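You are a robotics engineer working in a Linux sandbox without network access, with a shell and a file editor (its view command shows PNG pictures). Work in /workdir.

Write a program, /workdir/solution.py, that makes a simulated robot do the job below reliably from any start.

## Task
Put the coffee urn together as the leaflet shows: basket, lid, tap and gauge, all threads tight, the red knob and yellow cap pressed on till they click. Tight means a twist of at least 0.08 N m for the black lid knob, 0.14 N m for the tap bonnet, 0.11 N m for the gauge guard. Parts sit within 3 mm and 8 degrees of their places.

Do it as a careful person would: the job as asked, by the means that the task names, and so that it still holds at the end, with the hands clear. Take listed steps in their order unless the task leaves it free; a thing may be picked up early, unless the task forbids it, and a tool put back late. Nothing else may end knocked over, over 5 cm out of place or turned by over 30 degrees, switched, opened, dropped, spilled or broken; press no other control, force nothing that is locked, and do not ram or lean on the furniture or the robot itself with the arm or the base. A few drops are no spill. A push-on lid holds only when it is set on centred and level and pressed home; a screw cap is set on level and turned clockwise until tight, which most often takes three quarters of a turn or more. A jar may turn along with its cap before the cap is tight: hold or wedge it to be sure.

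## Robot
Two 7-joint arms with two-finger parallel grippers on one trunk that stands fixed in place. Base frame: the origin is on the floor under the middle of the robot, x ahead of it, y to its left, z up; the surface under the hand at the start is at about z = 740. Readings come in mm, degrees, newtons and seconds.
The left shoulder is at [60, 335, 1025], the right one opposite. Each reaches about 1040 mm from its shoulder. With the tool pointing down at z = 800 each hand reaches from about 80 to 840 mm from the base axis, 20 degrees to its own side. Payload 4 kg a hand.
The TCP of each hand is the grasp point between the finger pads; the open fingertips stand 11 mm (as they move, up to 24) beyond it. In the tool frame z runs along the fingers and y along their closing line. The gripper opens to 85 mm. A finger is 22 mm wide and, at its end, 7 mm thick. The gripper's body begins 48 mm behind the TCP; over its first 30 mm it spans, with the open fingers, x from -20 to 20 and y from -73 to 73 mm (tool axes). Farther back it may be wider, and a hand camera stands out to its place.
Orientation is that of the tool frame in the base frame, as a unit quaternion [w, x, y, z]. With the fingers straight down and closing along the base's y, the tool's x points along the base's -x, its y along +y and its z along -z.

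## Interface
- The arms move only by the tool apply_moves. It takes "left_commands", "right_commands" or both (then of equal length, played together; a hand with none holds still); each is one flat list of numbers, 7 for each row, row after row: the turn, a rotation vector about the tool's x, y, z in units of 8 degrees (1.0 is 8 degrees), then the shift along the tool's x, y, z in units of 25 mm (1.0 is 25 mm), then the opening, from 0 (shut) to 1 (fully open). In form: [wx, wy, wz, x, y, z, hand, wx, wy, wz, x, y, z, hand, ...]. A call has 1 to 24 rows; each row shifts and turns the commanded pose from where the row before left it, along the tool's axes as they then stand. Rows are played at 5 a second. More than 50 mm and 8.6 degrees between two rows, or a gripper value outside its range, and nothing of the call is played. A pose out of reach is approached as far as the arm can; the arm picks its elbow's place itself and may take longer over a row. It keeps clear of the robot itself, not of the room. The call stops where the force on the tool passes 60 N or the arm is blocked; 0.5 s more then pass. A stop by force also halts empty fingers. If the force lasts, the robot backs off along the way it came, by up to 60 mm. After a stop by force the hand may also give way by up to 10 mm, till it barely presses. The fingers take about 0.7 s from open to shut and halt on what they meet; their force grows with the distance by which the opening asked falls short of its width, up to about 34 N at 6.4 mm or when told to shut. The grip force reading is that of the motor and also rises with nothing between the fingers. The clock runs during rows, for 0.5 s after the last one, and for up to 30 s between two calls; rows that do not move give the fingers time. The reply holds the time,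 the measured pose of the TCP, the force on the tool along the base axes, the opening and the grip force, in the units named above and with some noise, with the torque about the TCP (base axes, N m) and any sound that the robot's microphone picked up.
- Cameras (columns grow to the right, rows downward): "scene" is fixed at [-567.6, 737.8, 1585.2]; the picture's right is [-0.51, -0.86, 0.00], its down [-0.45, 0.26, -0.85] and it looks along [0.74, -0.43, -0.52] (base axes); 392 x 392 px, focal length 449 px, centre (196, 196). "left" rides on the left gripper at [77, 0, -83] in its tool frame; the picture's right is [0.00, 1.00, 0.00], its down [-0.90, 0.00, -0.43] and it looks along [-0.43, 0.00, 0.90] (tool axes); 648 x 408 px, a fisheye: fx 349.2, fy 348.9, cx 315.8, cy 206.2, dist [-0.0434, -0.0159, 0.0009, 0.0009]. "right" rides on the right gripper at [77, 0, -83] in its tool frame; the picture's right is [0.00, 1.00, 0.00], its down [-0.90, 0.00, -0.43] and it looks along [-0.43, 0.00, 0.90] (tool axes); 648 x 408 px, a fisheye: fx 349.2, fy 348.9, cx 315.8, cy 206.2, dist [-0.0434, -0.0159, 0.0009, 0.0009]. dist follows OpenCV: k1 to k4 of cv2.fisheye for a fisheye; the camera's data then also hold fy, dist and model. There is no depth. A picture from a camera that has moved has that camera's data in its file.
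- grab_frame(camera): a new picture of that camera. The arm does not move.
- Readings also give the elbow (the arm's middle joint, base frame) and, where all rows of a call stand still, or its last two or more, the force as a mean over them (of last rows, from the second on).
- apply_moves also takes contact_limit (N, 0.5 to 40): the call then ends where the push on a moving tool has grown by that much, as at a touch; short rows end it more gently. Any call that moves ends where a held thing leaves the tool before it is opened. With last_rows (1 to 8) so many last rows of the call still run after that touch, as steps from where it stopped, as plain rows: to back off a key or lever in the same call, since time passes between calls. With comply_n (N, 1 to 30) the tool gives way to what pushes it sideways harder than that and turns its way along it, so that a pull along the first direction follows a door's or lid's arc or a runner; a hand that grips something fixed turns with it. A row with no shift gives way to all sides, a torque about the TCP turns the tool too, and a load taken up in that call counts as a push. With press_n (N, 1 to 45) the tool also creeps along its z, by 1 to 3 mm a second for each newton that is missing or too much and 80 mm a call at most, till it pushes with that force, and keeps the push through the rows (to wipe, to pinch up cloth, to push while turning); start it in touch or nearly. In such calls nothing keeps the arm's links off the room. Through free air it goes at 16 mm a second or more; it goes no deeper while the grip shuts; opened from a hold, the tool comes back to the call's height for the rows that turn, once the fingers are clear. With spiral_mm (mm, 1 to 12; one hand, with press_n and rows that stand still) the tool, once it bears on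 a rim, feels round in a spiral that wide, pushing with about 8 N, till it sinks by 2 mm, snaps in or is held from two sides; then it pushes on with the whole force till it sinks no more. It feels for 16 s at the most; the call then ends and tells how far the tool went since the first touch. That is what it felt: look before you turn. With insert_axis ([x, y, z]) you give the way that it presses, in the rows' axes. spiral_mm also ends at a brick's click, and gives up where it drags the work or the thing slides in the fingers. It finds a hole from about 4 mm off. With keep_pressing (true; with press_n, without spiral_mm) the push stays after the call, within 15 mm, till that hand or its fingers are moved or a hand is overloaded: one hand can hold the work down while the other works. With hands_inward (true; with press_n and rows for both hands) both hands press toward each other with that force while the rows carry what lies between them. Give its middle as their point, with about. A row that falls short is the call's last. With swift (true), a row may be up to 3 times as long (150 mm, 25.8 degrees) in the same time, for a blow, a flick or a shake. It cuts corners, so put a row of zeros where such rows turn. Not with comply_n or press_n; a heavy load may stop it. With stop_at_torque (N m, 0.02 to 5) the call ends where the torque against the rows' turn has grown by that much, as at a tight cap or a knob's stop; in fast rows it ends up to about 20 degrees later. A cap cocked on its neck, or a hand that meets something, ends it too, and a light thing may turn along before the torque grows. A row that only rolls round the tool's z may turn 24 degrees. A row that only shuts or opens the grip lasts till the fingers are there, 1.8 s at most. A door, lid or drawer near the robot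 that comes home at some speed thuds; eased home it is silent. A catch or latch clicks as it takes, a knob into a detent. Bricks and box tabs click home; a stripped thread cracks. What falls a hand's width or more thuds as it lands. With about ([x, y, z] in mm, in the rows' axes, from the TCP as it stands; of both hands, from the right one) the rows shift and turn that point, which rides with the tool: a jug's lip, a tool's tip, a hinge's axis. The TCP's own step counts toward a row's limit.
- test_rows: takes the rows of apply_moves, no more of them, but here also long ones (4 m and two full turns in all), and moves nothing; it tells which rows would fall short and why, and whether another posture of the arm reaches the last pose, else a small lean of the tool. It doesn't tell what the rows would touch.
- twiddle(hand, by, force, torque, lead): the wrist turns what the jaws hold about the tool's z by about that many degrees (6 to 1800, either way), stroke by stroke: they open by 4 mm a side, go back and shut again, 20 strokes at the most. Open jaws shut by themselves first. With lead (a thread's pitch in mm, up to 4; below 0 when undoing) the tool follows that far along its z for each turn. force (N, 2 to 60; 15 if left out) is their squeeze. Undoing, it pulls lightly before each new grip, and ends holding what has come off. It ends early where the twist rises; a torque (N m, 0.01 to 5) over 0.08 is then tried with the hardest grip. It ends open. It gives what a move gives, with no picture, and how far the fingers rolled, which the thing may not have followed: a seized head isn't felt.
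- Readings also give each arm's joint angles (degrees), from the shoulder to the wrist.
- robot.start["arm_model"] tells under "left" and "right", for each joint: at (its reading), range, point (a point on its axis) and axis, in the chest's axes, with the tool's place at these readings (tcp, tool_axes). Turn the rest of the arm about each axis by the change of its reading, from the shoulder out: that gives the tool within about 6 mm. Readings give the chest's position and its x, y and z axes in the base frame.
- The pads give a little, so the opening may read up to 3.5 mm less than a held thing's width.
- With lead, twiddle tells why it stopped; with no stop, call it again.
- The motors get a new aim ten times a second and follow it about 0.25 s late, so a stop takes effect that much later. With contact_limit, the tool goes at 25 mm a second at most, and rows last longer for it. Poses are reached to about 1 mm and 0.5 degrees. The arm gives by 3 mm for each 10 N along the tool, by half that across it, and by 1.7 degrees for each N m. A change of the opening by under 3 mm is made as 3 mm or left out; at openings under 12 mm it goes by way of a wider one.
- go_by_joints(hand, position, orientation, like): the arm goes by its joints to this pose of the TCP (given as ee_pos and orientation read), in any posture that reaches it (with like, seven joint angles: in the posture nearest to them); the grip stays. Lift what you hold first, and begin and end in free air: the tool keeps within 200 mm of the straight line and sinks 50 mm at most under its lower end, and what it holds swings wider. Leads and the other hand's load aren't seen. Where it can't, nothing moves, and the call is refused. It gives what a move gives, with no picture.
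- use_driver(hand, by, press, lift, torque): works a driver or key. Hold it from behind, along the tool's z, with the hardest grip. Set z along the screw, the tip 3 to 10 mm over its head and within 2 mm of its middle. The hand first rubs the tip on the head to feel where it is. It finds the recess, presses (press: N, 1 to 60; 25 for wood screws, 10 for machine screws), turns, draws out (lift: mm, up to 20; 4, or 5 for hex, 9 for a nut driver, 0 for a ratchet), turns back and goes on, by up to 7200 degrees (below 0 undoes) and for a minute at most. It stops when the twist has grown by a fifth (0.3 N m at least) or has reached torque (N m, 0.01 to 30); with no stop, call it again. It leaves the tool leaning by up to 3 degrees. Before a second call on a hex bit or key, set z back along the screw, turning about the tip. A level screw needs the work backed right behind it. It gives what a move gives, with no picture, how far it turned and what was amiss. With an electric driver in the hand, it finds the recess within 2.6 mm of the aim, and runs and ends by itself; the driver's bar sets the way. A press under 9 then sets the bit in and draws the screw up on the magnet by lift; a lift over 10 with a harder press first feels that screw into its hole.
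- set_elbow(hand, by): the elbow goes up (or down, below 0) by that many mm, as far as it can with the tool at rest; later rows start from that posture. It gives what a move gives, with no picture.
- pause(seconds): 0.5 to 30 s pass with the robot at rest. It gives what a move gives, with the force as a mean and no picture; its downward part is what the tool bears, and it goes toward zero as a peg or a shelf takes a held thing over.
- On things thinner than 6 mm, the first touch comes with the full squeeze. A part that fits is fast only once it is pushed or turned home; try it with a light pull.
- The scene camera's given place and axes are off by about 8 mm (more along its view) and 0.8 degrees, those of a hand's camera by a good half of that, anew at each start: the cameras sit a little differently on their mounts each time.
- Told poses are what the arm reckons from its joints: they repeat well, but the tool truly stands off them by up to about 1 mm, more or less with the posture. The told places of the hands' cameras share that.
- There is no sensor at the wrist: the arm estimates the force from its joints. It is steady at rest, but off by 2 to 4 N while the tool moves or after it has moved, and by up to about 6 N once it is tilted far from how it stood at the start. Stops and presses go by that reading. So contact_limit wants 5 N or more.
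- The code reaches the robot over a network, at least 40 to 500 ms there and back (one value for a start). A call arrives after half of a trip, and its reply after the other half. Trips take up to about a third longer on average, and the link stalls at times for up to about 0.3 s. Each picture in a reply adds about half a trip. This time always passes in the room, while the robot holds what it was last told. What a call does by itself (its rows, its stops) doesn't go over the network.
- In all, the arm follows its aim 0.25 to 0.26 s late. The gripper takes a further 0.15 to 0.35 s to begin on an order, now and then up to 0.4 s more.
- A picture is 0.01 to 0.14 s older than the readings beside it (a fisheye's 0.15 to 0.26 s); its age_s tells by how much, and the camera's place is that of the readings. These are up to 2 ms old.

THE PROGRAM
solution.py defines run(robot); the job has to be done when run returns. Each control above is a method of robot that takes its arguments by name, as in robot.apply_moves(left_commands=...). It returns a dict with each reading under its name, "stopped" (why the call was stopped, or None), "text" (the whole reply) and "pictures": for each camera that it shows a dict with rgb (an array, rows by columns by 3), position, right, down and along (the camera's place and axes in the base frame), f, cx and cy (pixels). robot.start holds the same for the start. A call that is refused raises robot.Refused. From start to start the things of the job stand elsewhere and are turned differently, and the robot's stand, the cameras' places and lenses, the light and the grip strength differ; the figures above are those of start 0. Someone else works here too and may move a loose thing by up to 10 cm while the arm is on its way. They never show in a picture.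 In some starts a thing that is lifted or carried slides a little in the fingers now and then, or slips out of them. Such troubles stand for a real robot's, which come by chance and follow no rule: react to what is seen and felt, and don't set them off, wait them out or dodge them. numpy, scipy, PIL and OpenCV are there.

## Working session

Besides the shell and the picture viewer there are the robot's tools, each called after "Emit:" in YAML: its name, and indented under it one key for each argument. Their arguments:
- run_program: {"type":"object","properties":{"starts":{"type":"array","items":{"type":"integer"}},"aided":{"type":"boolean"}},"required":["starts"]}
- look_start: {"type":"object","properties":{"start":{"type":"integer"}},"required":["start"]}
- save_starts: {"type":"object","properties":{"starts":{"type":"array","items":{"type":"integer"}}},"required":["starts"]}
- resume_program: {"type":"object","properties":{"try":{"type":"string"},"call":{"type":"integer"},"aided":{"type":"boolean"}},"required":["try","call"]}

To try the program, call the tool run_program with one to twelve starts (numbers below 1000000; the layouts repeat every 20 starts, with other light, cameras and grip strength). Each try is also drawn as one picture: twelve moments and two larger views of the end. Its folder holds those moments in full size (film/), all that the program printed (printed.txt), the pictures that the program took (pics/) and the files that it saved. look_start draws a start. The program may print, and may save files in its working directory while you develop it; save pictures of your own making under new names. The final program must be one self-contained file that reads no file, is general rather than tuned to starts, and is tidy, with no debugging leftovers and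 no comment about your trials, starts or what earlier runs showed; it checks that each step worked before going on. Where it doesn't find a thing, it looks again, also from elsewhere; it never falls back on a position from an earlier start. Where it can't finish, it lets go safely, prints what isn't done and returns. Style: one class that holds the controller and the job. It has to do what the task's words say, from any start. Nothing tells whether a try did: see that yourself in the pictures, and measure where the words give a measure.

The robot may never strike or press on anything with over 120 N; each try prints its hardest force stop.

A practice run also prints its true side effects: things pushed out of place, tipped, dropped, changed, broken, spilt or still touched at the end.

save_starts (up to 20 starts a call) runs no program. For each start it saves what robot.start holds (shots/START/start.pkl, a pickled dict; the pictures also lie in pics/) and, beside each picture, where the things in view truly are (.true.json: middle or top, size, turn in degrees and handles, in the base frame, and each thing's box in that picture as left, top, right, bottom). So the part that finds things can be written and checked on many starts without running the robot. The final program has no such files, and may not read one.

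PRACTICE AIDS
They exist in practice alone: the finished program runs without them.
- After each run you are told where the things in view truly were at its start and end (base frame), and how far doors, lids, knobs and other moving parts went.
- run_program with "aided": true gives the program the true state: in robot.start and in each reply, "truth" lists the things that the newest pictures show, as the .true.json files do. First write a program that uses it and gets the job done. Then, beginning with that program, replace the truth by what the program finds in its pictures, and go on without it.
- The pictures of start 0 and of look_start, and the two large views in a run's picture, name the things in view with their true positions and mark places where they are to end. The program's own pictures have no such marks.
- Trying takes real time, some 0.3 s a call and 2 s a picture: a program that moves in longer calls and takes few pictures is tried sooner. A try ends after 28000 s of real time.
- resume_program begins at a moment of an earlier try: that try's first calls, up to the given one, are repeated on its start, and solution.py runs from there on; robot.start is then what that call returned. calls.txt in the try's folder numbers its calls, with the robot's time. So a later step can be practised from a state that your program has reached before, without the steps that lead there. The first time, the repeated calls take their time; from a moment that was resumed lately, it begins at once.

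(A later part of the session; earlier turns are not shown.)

```bash
cd /workdir; sed -n 250,340p src/p5_job.py; cat src/p3_arm.py
```

```text
            ways += [(way.cost + 25 * rank, way) for rank, pitch in enumerate(pitches) for way in self.spots(step, view, pitch)]
            if any(cost < 22 for cost, _ in ways):
                break
        if not ways:
            raise Unfinished(f"there is no room to put the {part.name} down")
        cost, way = min(ways, key=lambda entry: entry[0])
        print('   set down', cost, way.foot, way.axis, bearing(way.axes[:, 0]), swing(-UP, way.axes[:, 2]))  # DEV
        self.travel(hand, self.ascent(hand, way.place, way.axes, way.place[2] + 20 + part.height / 8)[1][0], way.axes)
        self.move(hand, way.place - 12 * UP, way.axes, step=2.5, contact_limit=6)
        self.let_go(step, 45)
        self.loose[part], self.guesses[part] = (way.foot, way.axis), [(way.foot, way.axis)]
        self.spots_used.append(way.foot)

    def let_go(self, step, back):
        """Opens the fingers and draws them back along their length."""
        hand = step.hand
        place, axes = self.aim[hand]
        self.held[hand] = None
        self.set_jaws(hand, max(self.width(hand), step.width) + 14)
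        self.move(hand, self.within_reach(hand, place - back * axes[:, 2], axes), step=15, wait=1)

    # ---------------------------------------------------------------- fitting a part

    def heading_at(self, step):
        if step.site is URN:
            return self.azimuth(step.hand, self.sites[URN])
        return self.tap_side + SITES[step.site][1]

    def entry_height(self, step):
        """The top of all that stands where a part is to go."""
        shapes = [step.site, *(other.part for other in self.fitted if other.site is step.site)]
        return max(SEATS[shape] + shape.height for shape in shapes)

    def sight_guide(self, step, view):
        """Where a view shows that which a part goes into or over, or None if it is not near its known place."""
        site, guide = self.sites[step.site], step.guide
        score, foot = locate(view, guide, at_height(site, SEATS[guide]), 9)
        print('   aim', step.part.name, guide.name, round(score, 2), foot, foot - site)  # DEV
        if self.held[step.hand] and apart(foot, site) < step.trust:
            foot = site
        return at_height(foot, site[2]) if score > (FAINT if apart(foot, site) < 3 else CLEAR) else None

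    def measure_rim(self, step):
        """Measures the urn's rim before the lid is fetched, which will hide most of it."""
        self.travel(step.hand, at_height(self.sites[URN], 1030), facing(self.heading_at(step)), FULL_OPENING)
        foot = self.sight_guide(step, self.look(step.hand))
        if foot is None:
            self.sites_in_doubt = True
            raise Setback("the urn is not where it was")
        self.sites[URN] = foot

    def take_aim(self, step):
        """Holds the part over its place and measures that; returns where its foot is to be let go."""
        hand, part, grip = step.hand, step.part, self.held[step.hand]
        for gap in (55, 80):
            site, axes = self.sites[step.site], facing(self.heading_at(step), self.upright_pitch(hand))
            depth = grip.foot[2] - CAMERA_PLACE[2]
            back = max(CAMERA_PLACE[0] + 12 - (CAMERA_PLACE[0] - part.radius) * (depth + gap) / depth, 0)
            place = at_height(site - back * axes[:, 0], self.entry_height(step) + gap) - axes @ grip.foot
            self.travel(hand, self.within_reach(hand, place, axes), axes)
            view = self.look(hand)
            self.check_grip(step, view)
            foot = self.sight_guide(step, view)
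            if foot is not None:
                if step.guide is step.site or apart(foot, site) > 3.5:
                    self.sites[step.site] = foot
                return at_height(foot, step.release)
        self.sites_in_doubt = True
        raise Setback(f"the {step.guide.name} is not where it was")

    def check_hold(self, step):
        if not self.holds(step.hand) or abs(self.width(step.hand) - self.held[step.hand].width) > 3:
            raise Setback(f"the {step.part.name} has left its place in the fingers")

    def check_grip(self, step, view):
        """Notes how far the held part has slid or turned between the fingers, and leaves it out of the view."""
        def fit(slide, tilt):
            turn = turned([0, tilt, 0])
            foot, axis = pad + turn @ (grip.foot - pad - slide * grip.axis), turn @ grip.axis
            return agreement(view, part, view.place + view.axes @ foot, view.axes @ axis, 1.2)[0], foot, axis

        self.check_hold(step)
        part, grip = step.part, self.held[step.hand]
        pad = UP * (fingertip(grip.width) - 5)
        tilts = range(-12, 13, 2) if part.height > 40 else [0]
        kept = max(fit(slide, 0)[0] for slide in (-1, 0, 1))
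        score, foot, axis = max((fit(slide, tilt) for tilt in tilts for slide in np.arange(part.height - step.tips)),
                                key=lambda entry: entry[0])
        print('   grip', step.part.name, round(kept, 2), round(score, 2), foot - grip.foot, swing(grip.axis, axis)[1])  # DEV
        if score > max(1.8 * kept, 0.27):
            print('   ADOPTED')  # DEV
class UrnAssembly:
    """The controller and the job."""

    def __init__(self, robot):
        self.robot = robot
        self.state = dict(robot.start)
        self.opening = {hand: FULL_OPENING for hand in HANDS}
        self.mount = {hand: np.zeros(6) for hand in HANDS}
        self.aim = {hand: (self.place(hand), self.axes(hand)) for hand in HANDS}
        self.held = {hand: None for hand in HANDS}
        self.loose = {}
        self.guesses = {}
        self.maybe_toppled = set(OFTEN_LYING)
        self.fitted = []
        self.left_there = []
        self.screwed = 0.0
        self.sites = {}
        self.sites_in_doubt = False
        self.tap_side = 0.0
        self.sounds = ""
        self.misses = []
        self.spots_used = []
        self.origin = None

    # ---------------------------------------------------------------- arms

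    def call(self, control, **arguments):
        reply = getattr(self.robot, control)(**arguments)
        self.state.update(reply)
        if reply.get("heard"):
            self.sounds += str(reply["heard"])
        return reply

    def place(self, hand):
        return np.array(self.state[hand + "_ee_pos"], float)

    def axes(self, hand):
        w, x, y, z = self.state[hand + "_orientation"]
        return Rotation.from_quat([x, y, z, w]).as_matrix()

    def force(self, hand):
        return np.array(self.state[hand + "_force"], float)

    def width(self, hand):
        return float(self.state[hand + "_gripper_width"])

    @staticmethod
    def posture(hand, place, axes):
        """The arm at a pose with its elbow up: the shoulder-to-wrist span, the tool's skew from the arm's plane,
        the last two joints' angles and the elbow. Only a tool in that plane can bend on through the straight."""
        reach = place - WRIST * axes[:, 2] - SHOULDER[hand]
        span = np.linalg.norm(reach)
        along, d = reach / span, min(span, UPPER_ARM + FOREARM - 1)
        a = (d * d + UPPER_ARM ** 2 - FOREARM ** 2) / (2 * d)
        elbow = a * along + np.sqrt(max(UPPER_ARM ** 2 - a * a, 0.0)) * unit(UP - along[2] * along)
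        forearm = unit(reach - elbow) @ axes
        skew, bend, roll = wrap(bearing(axes[:, 1]) + 90 - bearing(reach)), np.arccos(forearm[2]), bearing(forearm)
        if abs(skew) < 35:
            bend, roll = np.copysign(bend, forearm[0]), skew
        return SimpleNamespace(span=span, skew=skew, bend=np.degrees(bend), roll=-SIDE[hand] * roll,
                               elbow=SHOULDER[hand] + elbow)

    def under_shelf(self, place, axes):
        """How far the wrist may still go up or ahead before it nears the shelf over the table."""
        wrist = place - WRIST * axes[:, 2]
        return np.inf if self.origin is None else self.origin[0] + SHELF_EDGE + SHELF_HEIGHT - 80 - wrist[0] - wrist[2]

    def wall(self, hand):
        """How far to a hand's side the wall stands."""
        return WALLS[hand] + SIDE[hand] * self.origin[1]

    def ease(self, hand, place, axes):
        """How far a pose is from the arm's limits; below zero it is not to be asked for."""
        arm, lean = self.posture(hand, place, axes), np.linalg.norm(swing(-UP, axes[:, 2]))
        wrist = max(min(2 * (arm.bend - 15), 125 - abs(arm.roll), 3 * (50 - lean)), 45 - 2.5 * abs(arm.skew))
        return min(726 - arm.span, arm.span - 275, 2 * (106 - abs(arm.bend)), wrist, 10 + self.under_shelf(place, axes))

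    def raise_elbow(self, hand):
        """Brings the elbow back up if it has swung aside, where it could meet the room."""
        if self.posture(hand, self.place(hand), self.axes(hand)).elbow[2] - self.state[hand + "_elbow"][2] > 30:
            self.call("set_elbow", hand=hand, by=400)

    def line(self, hand, start, goal, step, turn=8.0):
        """Poses on the straight way to a goal, rolling round the side that the wrist allows."""
        ends = []
        for _, axes in (start, goal):
            lean = swing(-UP, axes[:, 2])
            ends.append((lean, bearing(turned(-lean) @ axes[:, 0])))
        (lean0, heading0), (lean1, heading1) = ends
        roll = wrap(heading1 - heading0)
        if abs(roll) > 20:
            now = self.posture(hand, *start).roll
            if np.linalg.norm(start[0] - self.place(hand)) < 2 or abs(now) > 150:
                now += 360 * round((self.state[hand + "_joint angles"][6] - now) / 360)
            allowed = -SIDE[hand] * (self.posture(hand, *goal).roll - now)
            roll += 360 * round((allowed - roll) / 360)
        count = int(np.ceil(max(np.linalg.norm(goal[0] - start[0]) / step,
                                (abs(roll) + np.linalg.norm(lean1 - lean0)) / turn, 1)))
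        return [(start[0] + t * (goal[0] - start[0]),
                 turned(lean0 + t * (lean1 - lean0)) @ facing(heading0 + t * roll))
                for t in np.arange(1, count + 1) / count]

    def follow(self, paths, wait=0, **options):
        """Plays lists of poses, one for each hand named; returns why it stopped, or None."""
        rows = {}
        for hand, poses in paths.items():
            place, axes = self.aim[hand]
            self.aim[hand] = poses[-1]
            rows[hand] = []
            for p, r in list(poses) + [poses[-1]] * wait:
                rows[hand].append(np.round([*rotvec_of(axes.T @ r) / 8, *(axes.T @ (p - place)) / 25,
                                            self.opening[hand] / FULL_OPENING], 7))
                place, axes = p, r
        for first in range(0, len(rows[hand]), 24):
            commands = {h + "_commands": np.ravel(r[first:first + 24]).tolist() for h, r in rows.items()}
            if self.call("apply_moves", **commands, **options)["stopped"]:
                for hand in paths:
                    self.anchor(hand)
                return self.state["stopped"]
        return None

    def anchor(self, hand):
        """Takes the measured pose for the commanded one."""
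        self.aim[hand] = self.place(hand), self.axes(hand)

    def move(self, hand, place=None, axes=None, opening=None, step=35.0, wait=0, **options):
        start = self.aim[hand]
        if opening is not None:
            self.opening[hand] = float(np.clip(opening, 0, FULL_OPENING))
        goal = start[0] if place is None else place, start[1] if axes is None else axes
        return self.follow({hand: self.line(hand, start, goal, step)}, wait, **options)

    def set_jaws(self, hand, opening):
        """Opens or shuts the fingers and waits till they are at rest."""
        self.move(hand, opening=opening, wait=1)
        for _ in range(6):
            before = self.width(hand)
            if not self.move(hand) and abs(self.width(hand) - before) < 0.9:
                break

    def holds(self, hand):
        return self.width(hand) > 2.5 and self.state[hand + "_finger_force"] > 1.5

    def home(self, hand):
        """Takes an arm, by its joints, to an elbow-up posture over its own side of the table."""
        place, axes = vec(420, 290 * SIDE[hand], 1110), facing(-120 * SIDE[hand])
        x, y, z, w = Rotation.from_matrix(axes).as_quat()
        self.call("go_by_joints", hand=hand, position=place.tolist(), orientation=[w, x, y, z],
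                  like=[5, 8, 0, 88, 0, 84, 112])
        self.anchor(hand)

    # ---------------------------------------------------------------- ways through the room

    def standing(self):
        """The urn's fixtures and the parts on them, with their feet."""
        steps = self.fitted + [step for step in self.left_there if not self.held[step.hand]]
        return [*self.sites.items(), *((step.part, at_height(self.sites[step.site], step.seat)) for step in steps)]

    def posts(self, but=None, furniture=np.vstack([BIN, PEGS])):
        """What is known to stand on the table, as upright cylinders: rows of x, y, top and radius."""
        things = [(part, *pose) for part, pose in self.loose.items() if part is not but]
        things += [(shape, foot, UP) for shape, foot in self.standing()]
        rows = [(0.0, 0.0, 0.0, 0.0)] if self.origin is None else list(furniture + [*self.origin, 0, 0])
        if self.sites:
            rows += [(*(self.sites[URN] + 95 * toward(self.tap_side + turn))[:2], 935.0, 22.0) for turn in (-90, 90)]
        for part, foot, axis in things:
            for middle, radius in part.slices(foot, axis):
                rows.append((*middle[:2], middle[2] + radius * np.hypot(*axis[:2]), radius))
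        return np.array(rows)

    def place_urn(self, urn, tap_side):
        self.tap_side = wrap(tap_side)
        self.sites = {fixture: fixture_foot(fixture, urn, tap_side) for fixture in SITES}

    @staticmethod
    def bulk(opening, grip=None):
        """A hand and what it holds as balls in the tool's axes: rows of x, y, z and radius."""
        tip, gap = fingertip(opening), opening / 2
        half = [(6, gap + 3, tip - 5, 5), (-6, gap + 3, tip - 5, 5), (0, gap + 6, tip - 22, 11),
                (0, gap + 16, tip - 46, 16), (0, 50, -62, 19), (0, 22, -72, 26), (77, 10, -94, 25)]
        balls = half + [(x, -y, z, r) for x, y, z, r in half]
        balls += [(40, 0, -108, 26), (0, 0, -110, 42), (0, 0, -160, 45), (0, 0, -220, 55), (0, 0, -300, 85)]
        if grip:
            across = frame_about(grip.axis, vec(0, 1, 0))
            for middle, radius in grip.part.slices(grip.foot, grip.axis):
                balls += [(*p, 3) for p in middle + radius * circle(int(radius / 4) + 3) @ across.T]
        return np.array(balls, float)

    @staticmethod
    def clearance(balls, posts, poses):
        points = np.concatenate([place + balls[:, :3] @ axes.T for place, axes in poses])
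        aside = np.linalg.norm(points[:, None, :2] - posts[:, :2], axis=2) - posts[:, 3]
        above = points[:, 2:] - posts[:, 2]
        gaps = np.where((aside > 0) & (above > 0), np.hypot(aside, above), np.maximum(aside, above))
        return float((gaps.min(1) - np.tile(balls[:, 3], len(poses))).min())

    def room(self, hand, balls, posts, poses):
        """The least gap between a hand and the things or the wall."""
        outmost = max((SIDE[hand] * (place[1] + balls[:, :3] @ axes[1]) + balls[:, 3]).max() for place, axes in poses)
        return min(self.clearance(balls, posts, poses), self.wall(hand) - 10 - outmost)

    def within_reach(self, hand, place, axes):
        """The place, drawn inward on its level as far as the shelf and the arm's length ask."""
        place = place + vec(min(self.under_shelf(place, axes), 0.0), 0, 0)
        wrist = place - WRIST * axes[:, 2] - SHOULDER[hand]
        room = np.sqrt(max(REACH ** 2 - wrist[2] ** 2, 0.0))
        return place - max(np.hypot(*wrist[:2]) - room, 0.0) * unit(at_height(wrist, 0))

    def ascent(self, hand, place, axes, height):
        """The poses by which the tool rises from a pose to a height: straight up, then inward if need be."""
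        wrist = place - WRIST * axes[:, 2] - SHOULDER[hand]
        headroom = np.sqrt(max(REACH ** 2 - wrist[0] ** 2 - wrist[1] ** 2, 0.0)) - wrist[2]
        top = at_height(place, max(height, place[2]))
        over = place + UP * np.clip(min(headroom, self.under_shelf(place, axes)), 0, top[2] - place[2])
        return [(place, axes), (over, axes), (self.within_reach(hand, top, axes), axes)]

    def travel(self, hand, place, axes, opening=None):
        """Goes up, across and down to a pose, and comes to rest there."""
        self.raise_elbow(hand)
        start = self.aim[hand]
        if opening is not None:
            self.opening[hand] = opening
        balls, posts = self.bulk(max(self.opening[hand], self.width(hand)), self.held[hand]), self.posts()
        drop = max((balls[:, 3] - balls[:, :3] @ r[2]).max() for r in (start[1], axes))
        close = apart(start[0], place) < 130 and np.trace(start[1].T @ axes) > 2.9
        ways = []
        for lift in range(0, 200, 15):
            height = lift + (max(start[0][2], place[2]) if close else CRUISE + drop)
            rise, fall = self.ascent(hand, *start, height), self.ascent(hand, place, axes, height)[::-1]
            corners = rise[1:] + fall[:2]
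            room = min(self.clearance(balls, posts, [a, *self.line(hand, a, b, 12.0)]) for a, b in zip(corners, corners[1:]))
            ways.append((room - lift / 50, rise, fall))
            if room > 22:
                break
        _, rise, fall = max(ways, key=lambda way: way[0])
        across = self.line(hand, rise[-1], fall[0], 35.0)
        up, down = ([pose for a, b in zip(leg, leg[1:]) if np.linalg.norm(a[0] - b[0]) > 0.01
                     for pose in self.line(hand, a, b, 25.0)] for leg in (rise, fall))
        stop = self.follow({hand: up + across + down}, wait=1)
        if stop:
            raise Setback(f"the {hand} arm was stopped on its way ({stop})")
        if np.linalg.norm(self.place(hand) - place) > 1.3:
            self.anchor(hand)
            self.move(hand, place, axes, wait=1)

    def park(self, hand):
        self.travel(hand, vec(400, 400 * SIDE[hand], 1080), facing(0))
```

```bash
cd /workdir; cat src/p4_find.py; cat dev/erim.py dev/job.py dev/hook.py; cat show.sh
```

```text
    # ---------------------------------------------------------------- looking

    def look(self, hand):
        picture = self.call("grab_frame", camera=hand)["pictures"][hand]
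        return view_of(picture, self.place(hand), self.width(hand), self.mount[hand])

    def look_from(self, hand, eye, axes, opening=None):
        place = self.within_reach(hand, eye - axes @ CAMERA_PLACE, axes)
        self.travel(hand, place, axes, opening)
        return self.look(hand)

    def look_down_on(self, hand, point, height, aside=0.0):
        """A picture taken from above a point, or from so far to a side from which nothing hides it."""
        ahead = self.azimuth(hand, point)
        pitch = np.interp(apart(point, SHOULDER[hand]), (300, 450, 750), (0, -12, -30))
        axes, balls, posts = facing(ahead, pitch), self.bulk(FULL_OPENING), self.posts()
        screens = posts[(np.linalg.norm(posts[:, :2] - point[:2], axis=1) > posts[:, 3] + 5)]
        eye = at_height(point + (25 + pitch) * height / 150 * toward(ahead), TRAY + height)
        eye[1] -= SIDE[hand] * max(SIDE[hand] * eye[1] + 130 - self.wall(hand), 0)
        options = []
        for lift in range(0, 200, 20):
            for turn in (-90, 90, -135, 135):
                offset = aside * toward(ahead + SIDE[hand] * turn) + lift * UP
                place = self.within_reach(hand, eye + offset - axes @ CAMERA_PLACE, axes)
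                if self.room(hand, balls, posts, [(place, axes)]) > 15:
                    ray = np.linspace(point, place + axes @ CAMERA_PLACE, 30)
                    room = self.clearance(np.zeros((1, 4)), screens, [(p, axes) for p in ray[2:]])
                    options.append((max(20 - room, 0) + lift / 5 + abs(turn) / 20, place))
        if not options:
            raise Setback("there is no room for a look")
        self.travel(hand, min(options, key=lambda option: option[0])[1], axes)
        return self.look(hand)

    def overview(self, hand, shift=0.0):
        """Pictures that together show a hand's side of the table."""
        stations = [(490, 220, 0), (560, 220, -15), (620, 220, -30), (620, 430, -30), (560, 430, -15), (490, 430, 0)]
        return [self.look_from(hand, vec(x + shift, SIDE[hand] * (y - shift), 1105), facing(0, pitch), FULL_OPENING)
                for x, y, pitch in stations]

    @staticmethod
    def azimuth(hand, place):
        return bearing(place - SHOULDER[hand])

    def calibrate(self, hand):
        """Finds how a camera truly sits on its hand, from pictures of a flat part; the right hand's part also
        tells where the furniture stands."""
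        mark = PARTS[hand][0]
        for shift in (0, 40, -30):
            found = [entry for view in self.overview(hand, shift)
                     for entry in search([view], mark, near(vec(540, 330 * SIDE[hand], TRAY), 330), False, 2)]
            foot = at_height(max(found, key=lambda entry: entry[0])[1], TRAY)
            if hand == "right":
                self.origin = foot[:2]
            ahead = self.azimuth(hand, foot)
            views = []
            for aside, z, turn in [(0, 955, -80), (0, 955, 0), (0, 955, 80), (0, 1070, 80), (0, 1070, 0),
                                   (0, 1070, -80), (-110, 995, 0), (60, 995, 0)]:
                axes = facing(ahead + turn)
                place = at_height(foot + aside * SIDE[hand] * toward(ahead + 90), z)
                views.append(self.look_from(hand, place + axes @ CAMERA_PLACE, axes))
            mount, misfit = mount_from(views, mark, foot)
            if misfit < 0.4:
                self.mount[hand] = mount
                return
        raise Unfinished(f"the {hand} camera could not be set up on the {mark.name}")

    # ---------------------------------------------------------------- finding the loose parts

    def ground(self, hand, part):
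        """Tells which places a part may be at: on the hand's side of the table, and not where another thing is."""
        plan = np.zeros((1800, 1000), np.uint8)
        (x, y), wall = self.origin.astype(int), int(self.wall(hand))
        low, high = (-150, wall - 30) if hand == "left" else (30 - wall, 150)
        plan[900 + low:900 + high, x + int(TABLE_EDGE):x + 260] = 1
        plan[900 + y + int(LEAFLET_CORNER[1]):, x + int(LEAFLET_CORNER[0]):] = 0
        for x, y, top, radius in self.posts(part, BIN):
            if top < 925:
                cv2.circle(plan, (int(x), int(900 + y)), int(radius + 3), 0, -1)
        return lambda places: at_pixels(plan, places[..., :2] + [0, 900]) > 0

    def survey(self, hand, shift=0.0):
        """Notes where a hand's parts seem to be, with further guesses for each."""
        views = self.overview(hand, shift)
        parts = [part for part in PARTS[hand] if all(step.part is not part for step in self.fitted)]
        for part in parts:
            self.loose.pop(part, None)
        for view in views:
            for shape, foot in self.standing():
                hide(view, shape, foot, UP)
        for part in parts:
            found = search(views, part, self.ground(hand, part), part in self.maybe_toppled, 4)
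            self.guesses[part] = [pose for _, *pose in found[:4]]
            print('   survey', part.name, [round(f[0], 2) for f in found[:4]])  # DEV
            if found and found[0][0] > FAINT:
                score, *pose = found[0]
                self.loose[part] = pose
                for view in views if score > CLEAR else []:
                    hide(view, part, *pose)

    def find(self, hand, part):
        """Looks at a loose part from two places close above it; returns a view and the part's foot and axis."""
        height = max(255, part.height + 150)
        for shift, least in ((0, CLEAR), (40, CLEAR), (-30, (CLEAR + FAINT) / 2), (None, FAINT)):
            guesses = self.guesses[part]
            for _ in range(6):
                if not guesses:
                    break
                middle = middle_of(part, *guesses.pop(0))
                views = [self.look_down_on(hand, middle, height, aside) for aside in (100, 0)]
                ground, around = self.ground(hand, part), near(middle, 140)
                found = search(views[1:], part, lambda places: ground(places) & around(places), part in self.maybe_toppled, 5)
                found = [confirm(views, part, *pose) for score, *pose in found[:3] if score > FAINT / 2]
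                found = [(score - 0.06 * self.misses_at(middle_of(part, *pose)) - apart(middle_of(part, *pose), middle) / 2000, pose)
                         for score, *pose in found]
                score, pose = max(found, key=lambda entry: entry[0], default=(0, None))
                print('   confirm', [round(f[0], 2) for f in found])  # DEV
                if score > FAINT / 2 and apart(middle_of(part, *pose), middle) > 40:
                    guesses.insert(0 if score > FAINT else len(guesses), pose)
                elif score > least:
                    self.loose[part], self.guesses[part] = pose, [pose]
                    return views[1], *pose
            if shift is not None:
                self.maybe_toppled.add(part)
                self.survey(hand, shift)
        raise Unfinished(f"the {part.name} is not to be found")

    def misses_at(self, middle):
        """How often the present part was tried for in vain at a place."""
        return sum(apart(middle, miss.middle) < 10 for miss in self.misses)

    # ---------------------------------------------------------------- finding the urn

    def find_urn(self, hand):
        """Finds the urn's axis by its top, then its tap by a look at both sides between the handles."""
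        top = LID if any(step.part is LID for step in self.fitted) else RIM
        guess = self.sites.get(URN, vec(600, 20, TABLE))
        for shift in (0, 0, 30, -30, 50, -50):
            view = self.look_from(hand, at_height(guess, 1250) + vec(-40, shift, 0), facing(0, -25), FULL_OPENING)
            score, urn = locate(view, top, at_height(guess, SEATS[top]), 220)
            print('   rim', urn, score)  # DEV
            if score < FAINT:
                guess = vec(600 + shift, 20, TABLE)
                continue
            centred, guess = apart(urn, guess) < 45, urn
            if not centred:
                continue
            across = self.tap_side + wrap(handle_side(view, urn) + 90 - self.tap_side, 180)
            self.place_urn(urn, across)
            sides = []
            for side in (across, across + 180):
                view = self.look_down_on(hand, urn + (145 + shift / 3) * toward(side - 22), 385)
                sides.append(fixtures_in(view, urn, side))
                if sides[-1][0] > CLEAR:
                    break
            score, side = max(sides)
            print('   sides', across, sides)  # DEV
            if score > CLEAR or score > max(FAINT / 2, 2 * min(sides)[0]):
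                self.place_urn(urn, side)
                return
        raise Unfinished("the urn is not to be found")
def run(robot):
    j=UrnAssembly(robot)
    for t in robot.start.get('truth') or []: K[t['name']]=t
    rng=np.random.default_rng(int(abs(robot.start['left_ee_pos'][0]*10+robot.start['right_ee_pos'][1]*1000)))
    for h in HANDS: j.home(h)
    j.calibrate('right'); j.park('right'); j.park('left'); j.set_up_urn(); j.survey('right')
    S={s.part:s for s in STEPS}; h='right'
    def take(s):
        j.misses,j.spots_used=[],[]
        for attempt in range(5):
            try:
                if attempt: j.recover(s)
                if not j.held[h]: j.take(s)
                print('TAKEN',s.part.name,attempt); return True
            except (Setback,Unfinished) as e: print('SETBACK',e)
        j.recover(s)
    def drop(s,spot,heading,pitch):
        g=j.held[h]; axes=facing(heading,pitch); axis=axes@g.axis
        foot=spot if axis[2]>.9 else spot-axis*s.part.height/2
        place=foot-axes@g.foot; place[2]=max(place[2],TRAY_RIM+3.5+fingertip(s.width))
        j.travel(h,place+25*UP,axes); j.move(h,place,step=4,contact_limit=6); j.let_go(s,45)
        j.loose[s.part],j.guesses[s.part]=(foot,axis),[(foot,axis)]
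    def beside(s,k):
        r=s.part.radius+rng.uniform(1.5,4); o=j.origin
        spot,hd=[(vec(o[0]-rng.uniform(60,120),o[1]-214-r,TABLE),0),(vec(o[0]-rng.uniform(60,120),o[1]-210+r,TRAY),0),(vec(o[0]+69+r,o[1]-rng.uniform(0,50),TABLE),0),(vec(o[0]-250+r,o[1]-rng.uniform(20,70),TRAY),-10)][k]
        if spot[0]>700 or spot[0]<340 or j.clearance(np.array([[0,0,0,25.]]),j.posts(but=s.part),[(spot,np.eye(3))])<0: print('NO DROP',spot); return False
        print('DROP',s.part.name,k,spot-vec(*o,0)); drop(s,spot,j.azimuth(h,spot),s.pitch); return True
    def seen(tagg):
        tag(tagg); j.look(h); print('  >>',tagg,tstr('gauge seal')); return K['gauge seal']['centre'][2]<818
    try:
        s=S[SEAL]; print('== seal')
        if take(s):
            if any(beside(s,k) for k in rng.permutation(4)): take(s)
        if j.held[h]:
            end=j.take_aim(s); axes=facing(j.heading_at(s),j.upright_pitch(h)); off=axes@j.held[h].foot
            a=rng.choice([0,90,180,180,270]); shift=rng.uniform(1,1.7)*toward(j.heading_at(s)+a)
            j.move(h,at_height(end,854)+shift-off,axes); j.move(h,at_height(end,837)+shift-off,step=9,wait=1)
            j.move(h,end+shift-off-3*UP,step=4,contact_limit=6); print('  >> shift dir',a,np.linalg.norm(shift).round(1),j.foot_held(h)-end)
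            j.let_go(s,60); inward=rng.choice([0,4,8]); ok=seen('released')
            for inw,f in ((inward,8),(inward,16),(11,16)):
                j.tamp(s,inw,f)
                if seen('tamped_%d_%d'%(inw,f)): break
            j.loose.pop(SEAL,None); j.fitted=[s]
        s=S[CAP]; print('== cap')
        if take(s):
            if any(beside(s,k) for k in rng.permutation(4)): take(s)
        if j.held[h]: j.set_down(s,0)
        s=S[GUARD]; print('== guard')
        if K['gauge guard']['tilt']>45:
            if j.origin[0]<600:
                view,foot,axis=j.find(h,GUARD); gaps=rim_gaps(view,middle_of(GUARD,foot,axis))
                j.grasp(s,min((j.best_grip(s,view,gaps,foot,axis,0,[bearing(axis)+u]) for u in (0,180)),key=lambda g:g.cost))
                drop(s,vec(j.origin[0]+69+16,j.origin[1]-70,753),rng.choice([-90,90]),0); print('DROP guard')
            if take(s): j.set_down(s,0)
    except (Setback,Unfinished) as e: print('ABORT',e)
    j.park(h); print('END'+'\n'*2500)
BY={s.name:s for s in [*SITES,*PARTS['left'],*PARTS['right']]}
def ckpt(j):
    L=lambda a:np.asarray(a).tolist()
    json.dump(dict(call=DEV.calls,n=DEV.n,mount={h:L(m) for h,m in j.mount.items()},opening=j.opening,aim={h:[L(x) for x in a] for h,a in j.aim.items()},
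      loose={p.name:[L(x) for x in v] for p,v in j.loose.items()},guesses={p.name:[[L(x) for x in g] for g in v] for p,v in j.guesses.items()},
      fitted=len(j.fitted),sites={p.name:L(v) for p,v in j.sites.items()},tap=j.tap_side,origin=L(j.origin)),open('ck_%02d.ck'%len(j.fitted),'w'))
def restore(j,c):
    A=np.array; DEV.calls=c['call']; DEV.n=c['n']; j.mount={h:A(m) for h,m in c['mount'].items()}; j.opening=c['opening']; j.aim={h:tuple(A(x) for x in a) for h,a in c['aim'].items()}
    j.loose={BY[p]:[A(x) for x in v] for p,v in c['loose'].items()}; j.guesses={BY[p]:[[A(x) for x in g] for g in v] for p,v in c['guesses'].items()}
    j.fitted=STEPS[:c['fitted']]; j.place_urn(A(c.get('urn',[0,0,0])),c['tap']); j.sites.update({BY[p]:A(v) for p,v in c.get('sites',{}).items()}); j.origin=A(c['origin'])
def wrapm(name,pre=None,post=None):
    f=getattr(UrnAssembly,name)
    def g(self,*a,**k):
        if pre: pre(self,*a,**k)
        r=f(self,*a,**k)
        if post: post(self,r,*a,**k)
        return r
    setattr(UrnAssembly,name,g)
def tag(t): DEV.tag=t
def tstr(n):
    t=K.get(n); return '%s tilt %s z%s'%(t['centre'],t['tilt'],t['foot_top_z']) if t else '-'
def post_survey(j,r,hand,*a):
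    for p in PARTS[hand]:
        if p.name in K and all(s.part is not p for s in j.fitted):
            d=[round(apart(middle_of(p,*g),K[p.name]['centre'])) for g in j.guesses[p]]
            if not d or d[0]>4: 
                print('   SURVEY MISS',p.name,d)
                if CHEAT: g=[vec(*K[p.name]['centre'])-UP*p.height/2*1,UP]; j.guesses[p].insert(0,g); j.loose.pop(p,None)
SEEN={}; CHEAT=False; STOP_AT=None
def post_look(j,v,hand):
    g=j.held[hand]
    for t in j.state.get('truth') or []:
        n=t['name']
        if g and n==g.part.name:
            d=(vec(*t['centre'])-v.place)@v.axes-(g.foot+g.axis*g.part.height/2)
            if np.linalg.norm(d)>1.6 or t['tilt']>1: print('   TRUE INHAND',n,d,'tilt',t['tilt'],'t',j.state['t'])
            SEEN.pop(n,None); continue
        if n in SEEN and np.linalg.norm(vec(*t['centre'])-SEEN[n])>4: print('   TRUE MOVED',n,SEEN[n],'->',tstr(n),'t',j.state['t'])
        SEEN[n]=vec(*t['centre'])
wrapm('look',post=post_look)
wrapm('overview',lambda j,h,*a:tag('over_'+h),lambda j,r,h,*a:tag('cal_'+h))
wrapm('survey',post=post_survey)
wrapm('find_urn',lambda j,*a:tag('urn'),lambda j,r,*a:print('   true urn',K.get('coffee urn body') and (vec(*K['coffee urn body']['centre'])-35*toward(K['coffee urn body']['yaw']-90),K['coffee urn body']['yaw']-90)))
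wrapm('find',lambda j,h,p,*a:tag('find_'+p.name),lambda j,r,h,p,*a:print('   found %.2f'%support([r[0]],p,*r[1:]),middle_of(p,*r[1:]),r[2],'true',tstr(p.name)))
wrapm('grasp',lambda j,s,*a:tag('hover_'+s.part.name),lambda j,r,s,*a:print('   held',j.held[s.hand].foot,j.held[s.hand].width))
wrapm('set_down',lambda j,s,*a:tag('spot_'+s.part.name))
wrapm('measure_rim',lambda j,s:tag('rim'))
wrapm('take_aim',lambda j,s:tag('aim_'+s.part.name),lambda j,r,s:print('   true guide',tstr(s.guide.name),'inhand',tstr(s.part.name)))
wrapm('find_seated',lambda j,s,*a:tag('seat_'+s.part.name),lambda j,r,s,*a:print('   SEATED' if r is not None else '   NOT SEATED',s.part.name,tstr(s.part.name),'want',s.seat))
wrapm('fit',lambda j,s:(ckpt(j),print('== %s t=%.0f call %d'%(s.part.name,j.state['t'],DEV.calls))))
def run(robot):
    j=UrnAssembly(robot)
    for t in robot.start.get('truth') or []: K[t['name']]=t
    try:
        if RESUME: restore(j,RESUME)
        else: j.prepare()
        if STOP_AT: del STEPS[STOP_AT:]
        j.assemble()
    except Unfinished as e: print('UNFINISHED',e); j.give_up(e)
    print('END t',j.state['t'],'fitted',len(j.fitted)); print('\n'*2500)

import json,time
np.set_printoptions(precision=2,suppress=True,linewidth=170)
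def st(j,h,tag=''):
    l=j.state; R=j.axes(h)
    print(tag,'t=%.1f'%l['t'],h[0],j.place(h),'hd %.1f'%bearing(R[:,0]),'lean',swing(-UP,R[:,2])[:2],'F',j.force(h),'Tz',l[h+'_torque'][2],'w',l[h+'_gripper_width'],l[h+'_finger_force'],(l.get('stopped') or '')[:110],(j.last or {}).get('heard') or '')
def jt(j,h): print('   joints',j.state[h+'_joint angles'],'elbow',j.state[h+'_elbow'],j.posture(h,j.place(h),j.axes(h)))
K={}; DEV=SimpleNamespace(n=0,calls=0,tag='v')
def truth(j,n):
    for t in j.state.get('truth') or []:
        if t['name']==n: return t
_call=UrnAssembly.call
def _c(self,control,**a):
    r=_call(self,control,**a); DEV.calls+=1
    for t in r.get('truth') or []: K[t['name']]=t
    if control!='grab_frame': self.last=r
    else:
        h=a['camera']; p=r['pictures'][h]; DEV.n+=1; name='%03d_%s'%(DEV.n,DEV.tag.replace(' ','_'))
        cv2.imwrite(name+'.png',p['rgb'][:,:,::-1])
        json.dump({**{k:(v.tolist() if hasattr(v,'tolist') else v) for k,v in p.items() if k!='rgb'},'P':self.place(h).tolist(),'w':self.width(h),'hand':h,'fix':self.mount[h].tolist(),'truth':r.get('truth'),'call':DEV.calls,'t':self.state['t']},open(name+'.json','w'))
    if control=='set_elbow': print('      ELBOW raised',a['hand'],r['t'])
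    if r.get('stopped') and not any(k in a for k in('contact_limit','stop_at_torque')): print('      STOP',r['stopped'],r['t'],'w',r['left_gripper_width'],r['right_gripper_width'])
    if r.get('heard'): print('      HEARD',r['heard'],'t',r['t'])
    return r
UrnAssembly.call=_c; UrnAssembly.last=None
def tpose(t):
    y,k=np.radians(t['yaw']),np.radians(t['tilt'])
    return vec(*t['centre']),t['yaw'],t['tilt']
def swivel(j,h):
    al=unit(j.place(h)-WRIST*j.axes(h)[:,2]-SHOULDER[h]); up=unit(UP-al[2]*al); e=vec(*j.state[h+'_elbow'])-SHOULDER[h]
    return np.degrees(np.arctan2(SIDE[h]*e@np.cross(up,al),e@up))
#!/bin/bash
# show.sh RUNDIR FROM [TO]
sed -n "/$2/,/${3:-^END}/p" runs/$1/printed.txt | grep -v '^$' | sed 's/(right hand)//; s/(left hand)//; s/; the commanded pose is now the measured one//; s/stopped in row/row/; s/the torque grew by the amount asked.*/TORQUE/; s/the force on the tool cha.*/TOUCH/; s/the force on the tool.*/FORCE/; s/ tilt 0 z/ z/; s/lean \[[^]]*\] //; s/  */ /g; s/\(0\.[0-9][0-9]\)[0-9]\{4,\}/\1/g' | cut -c1-${W:-170}
```

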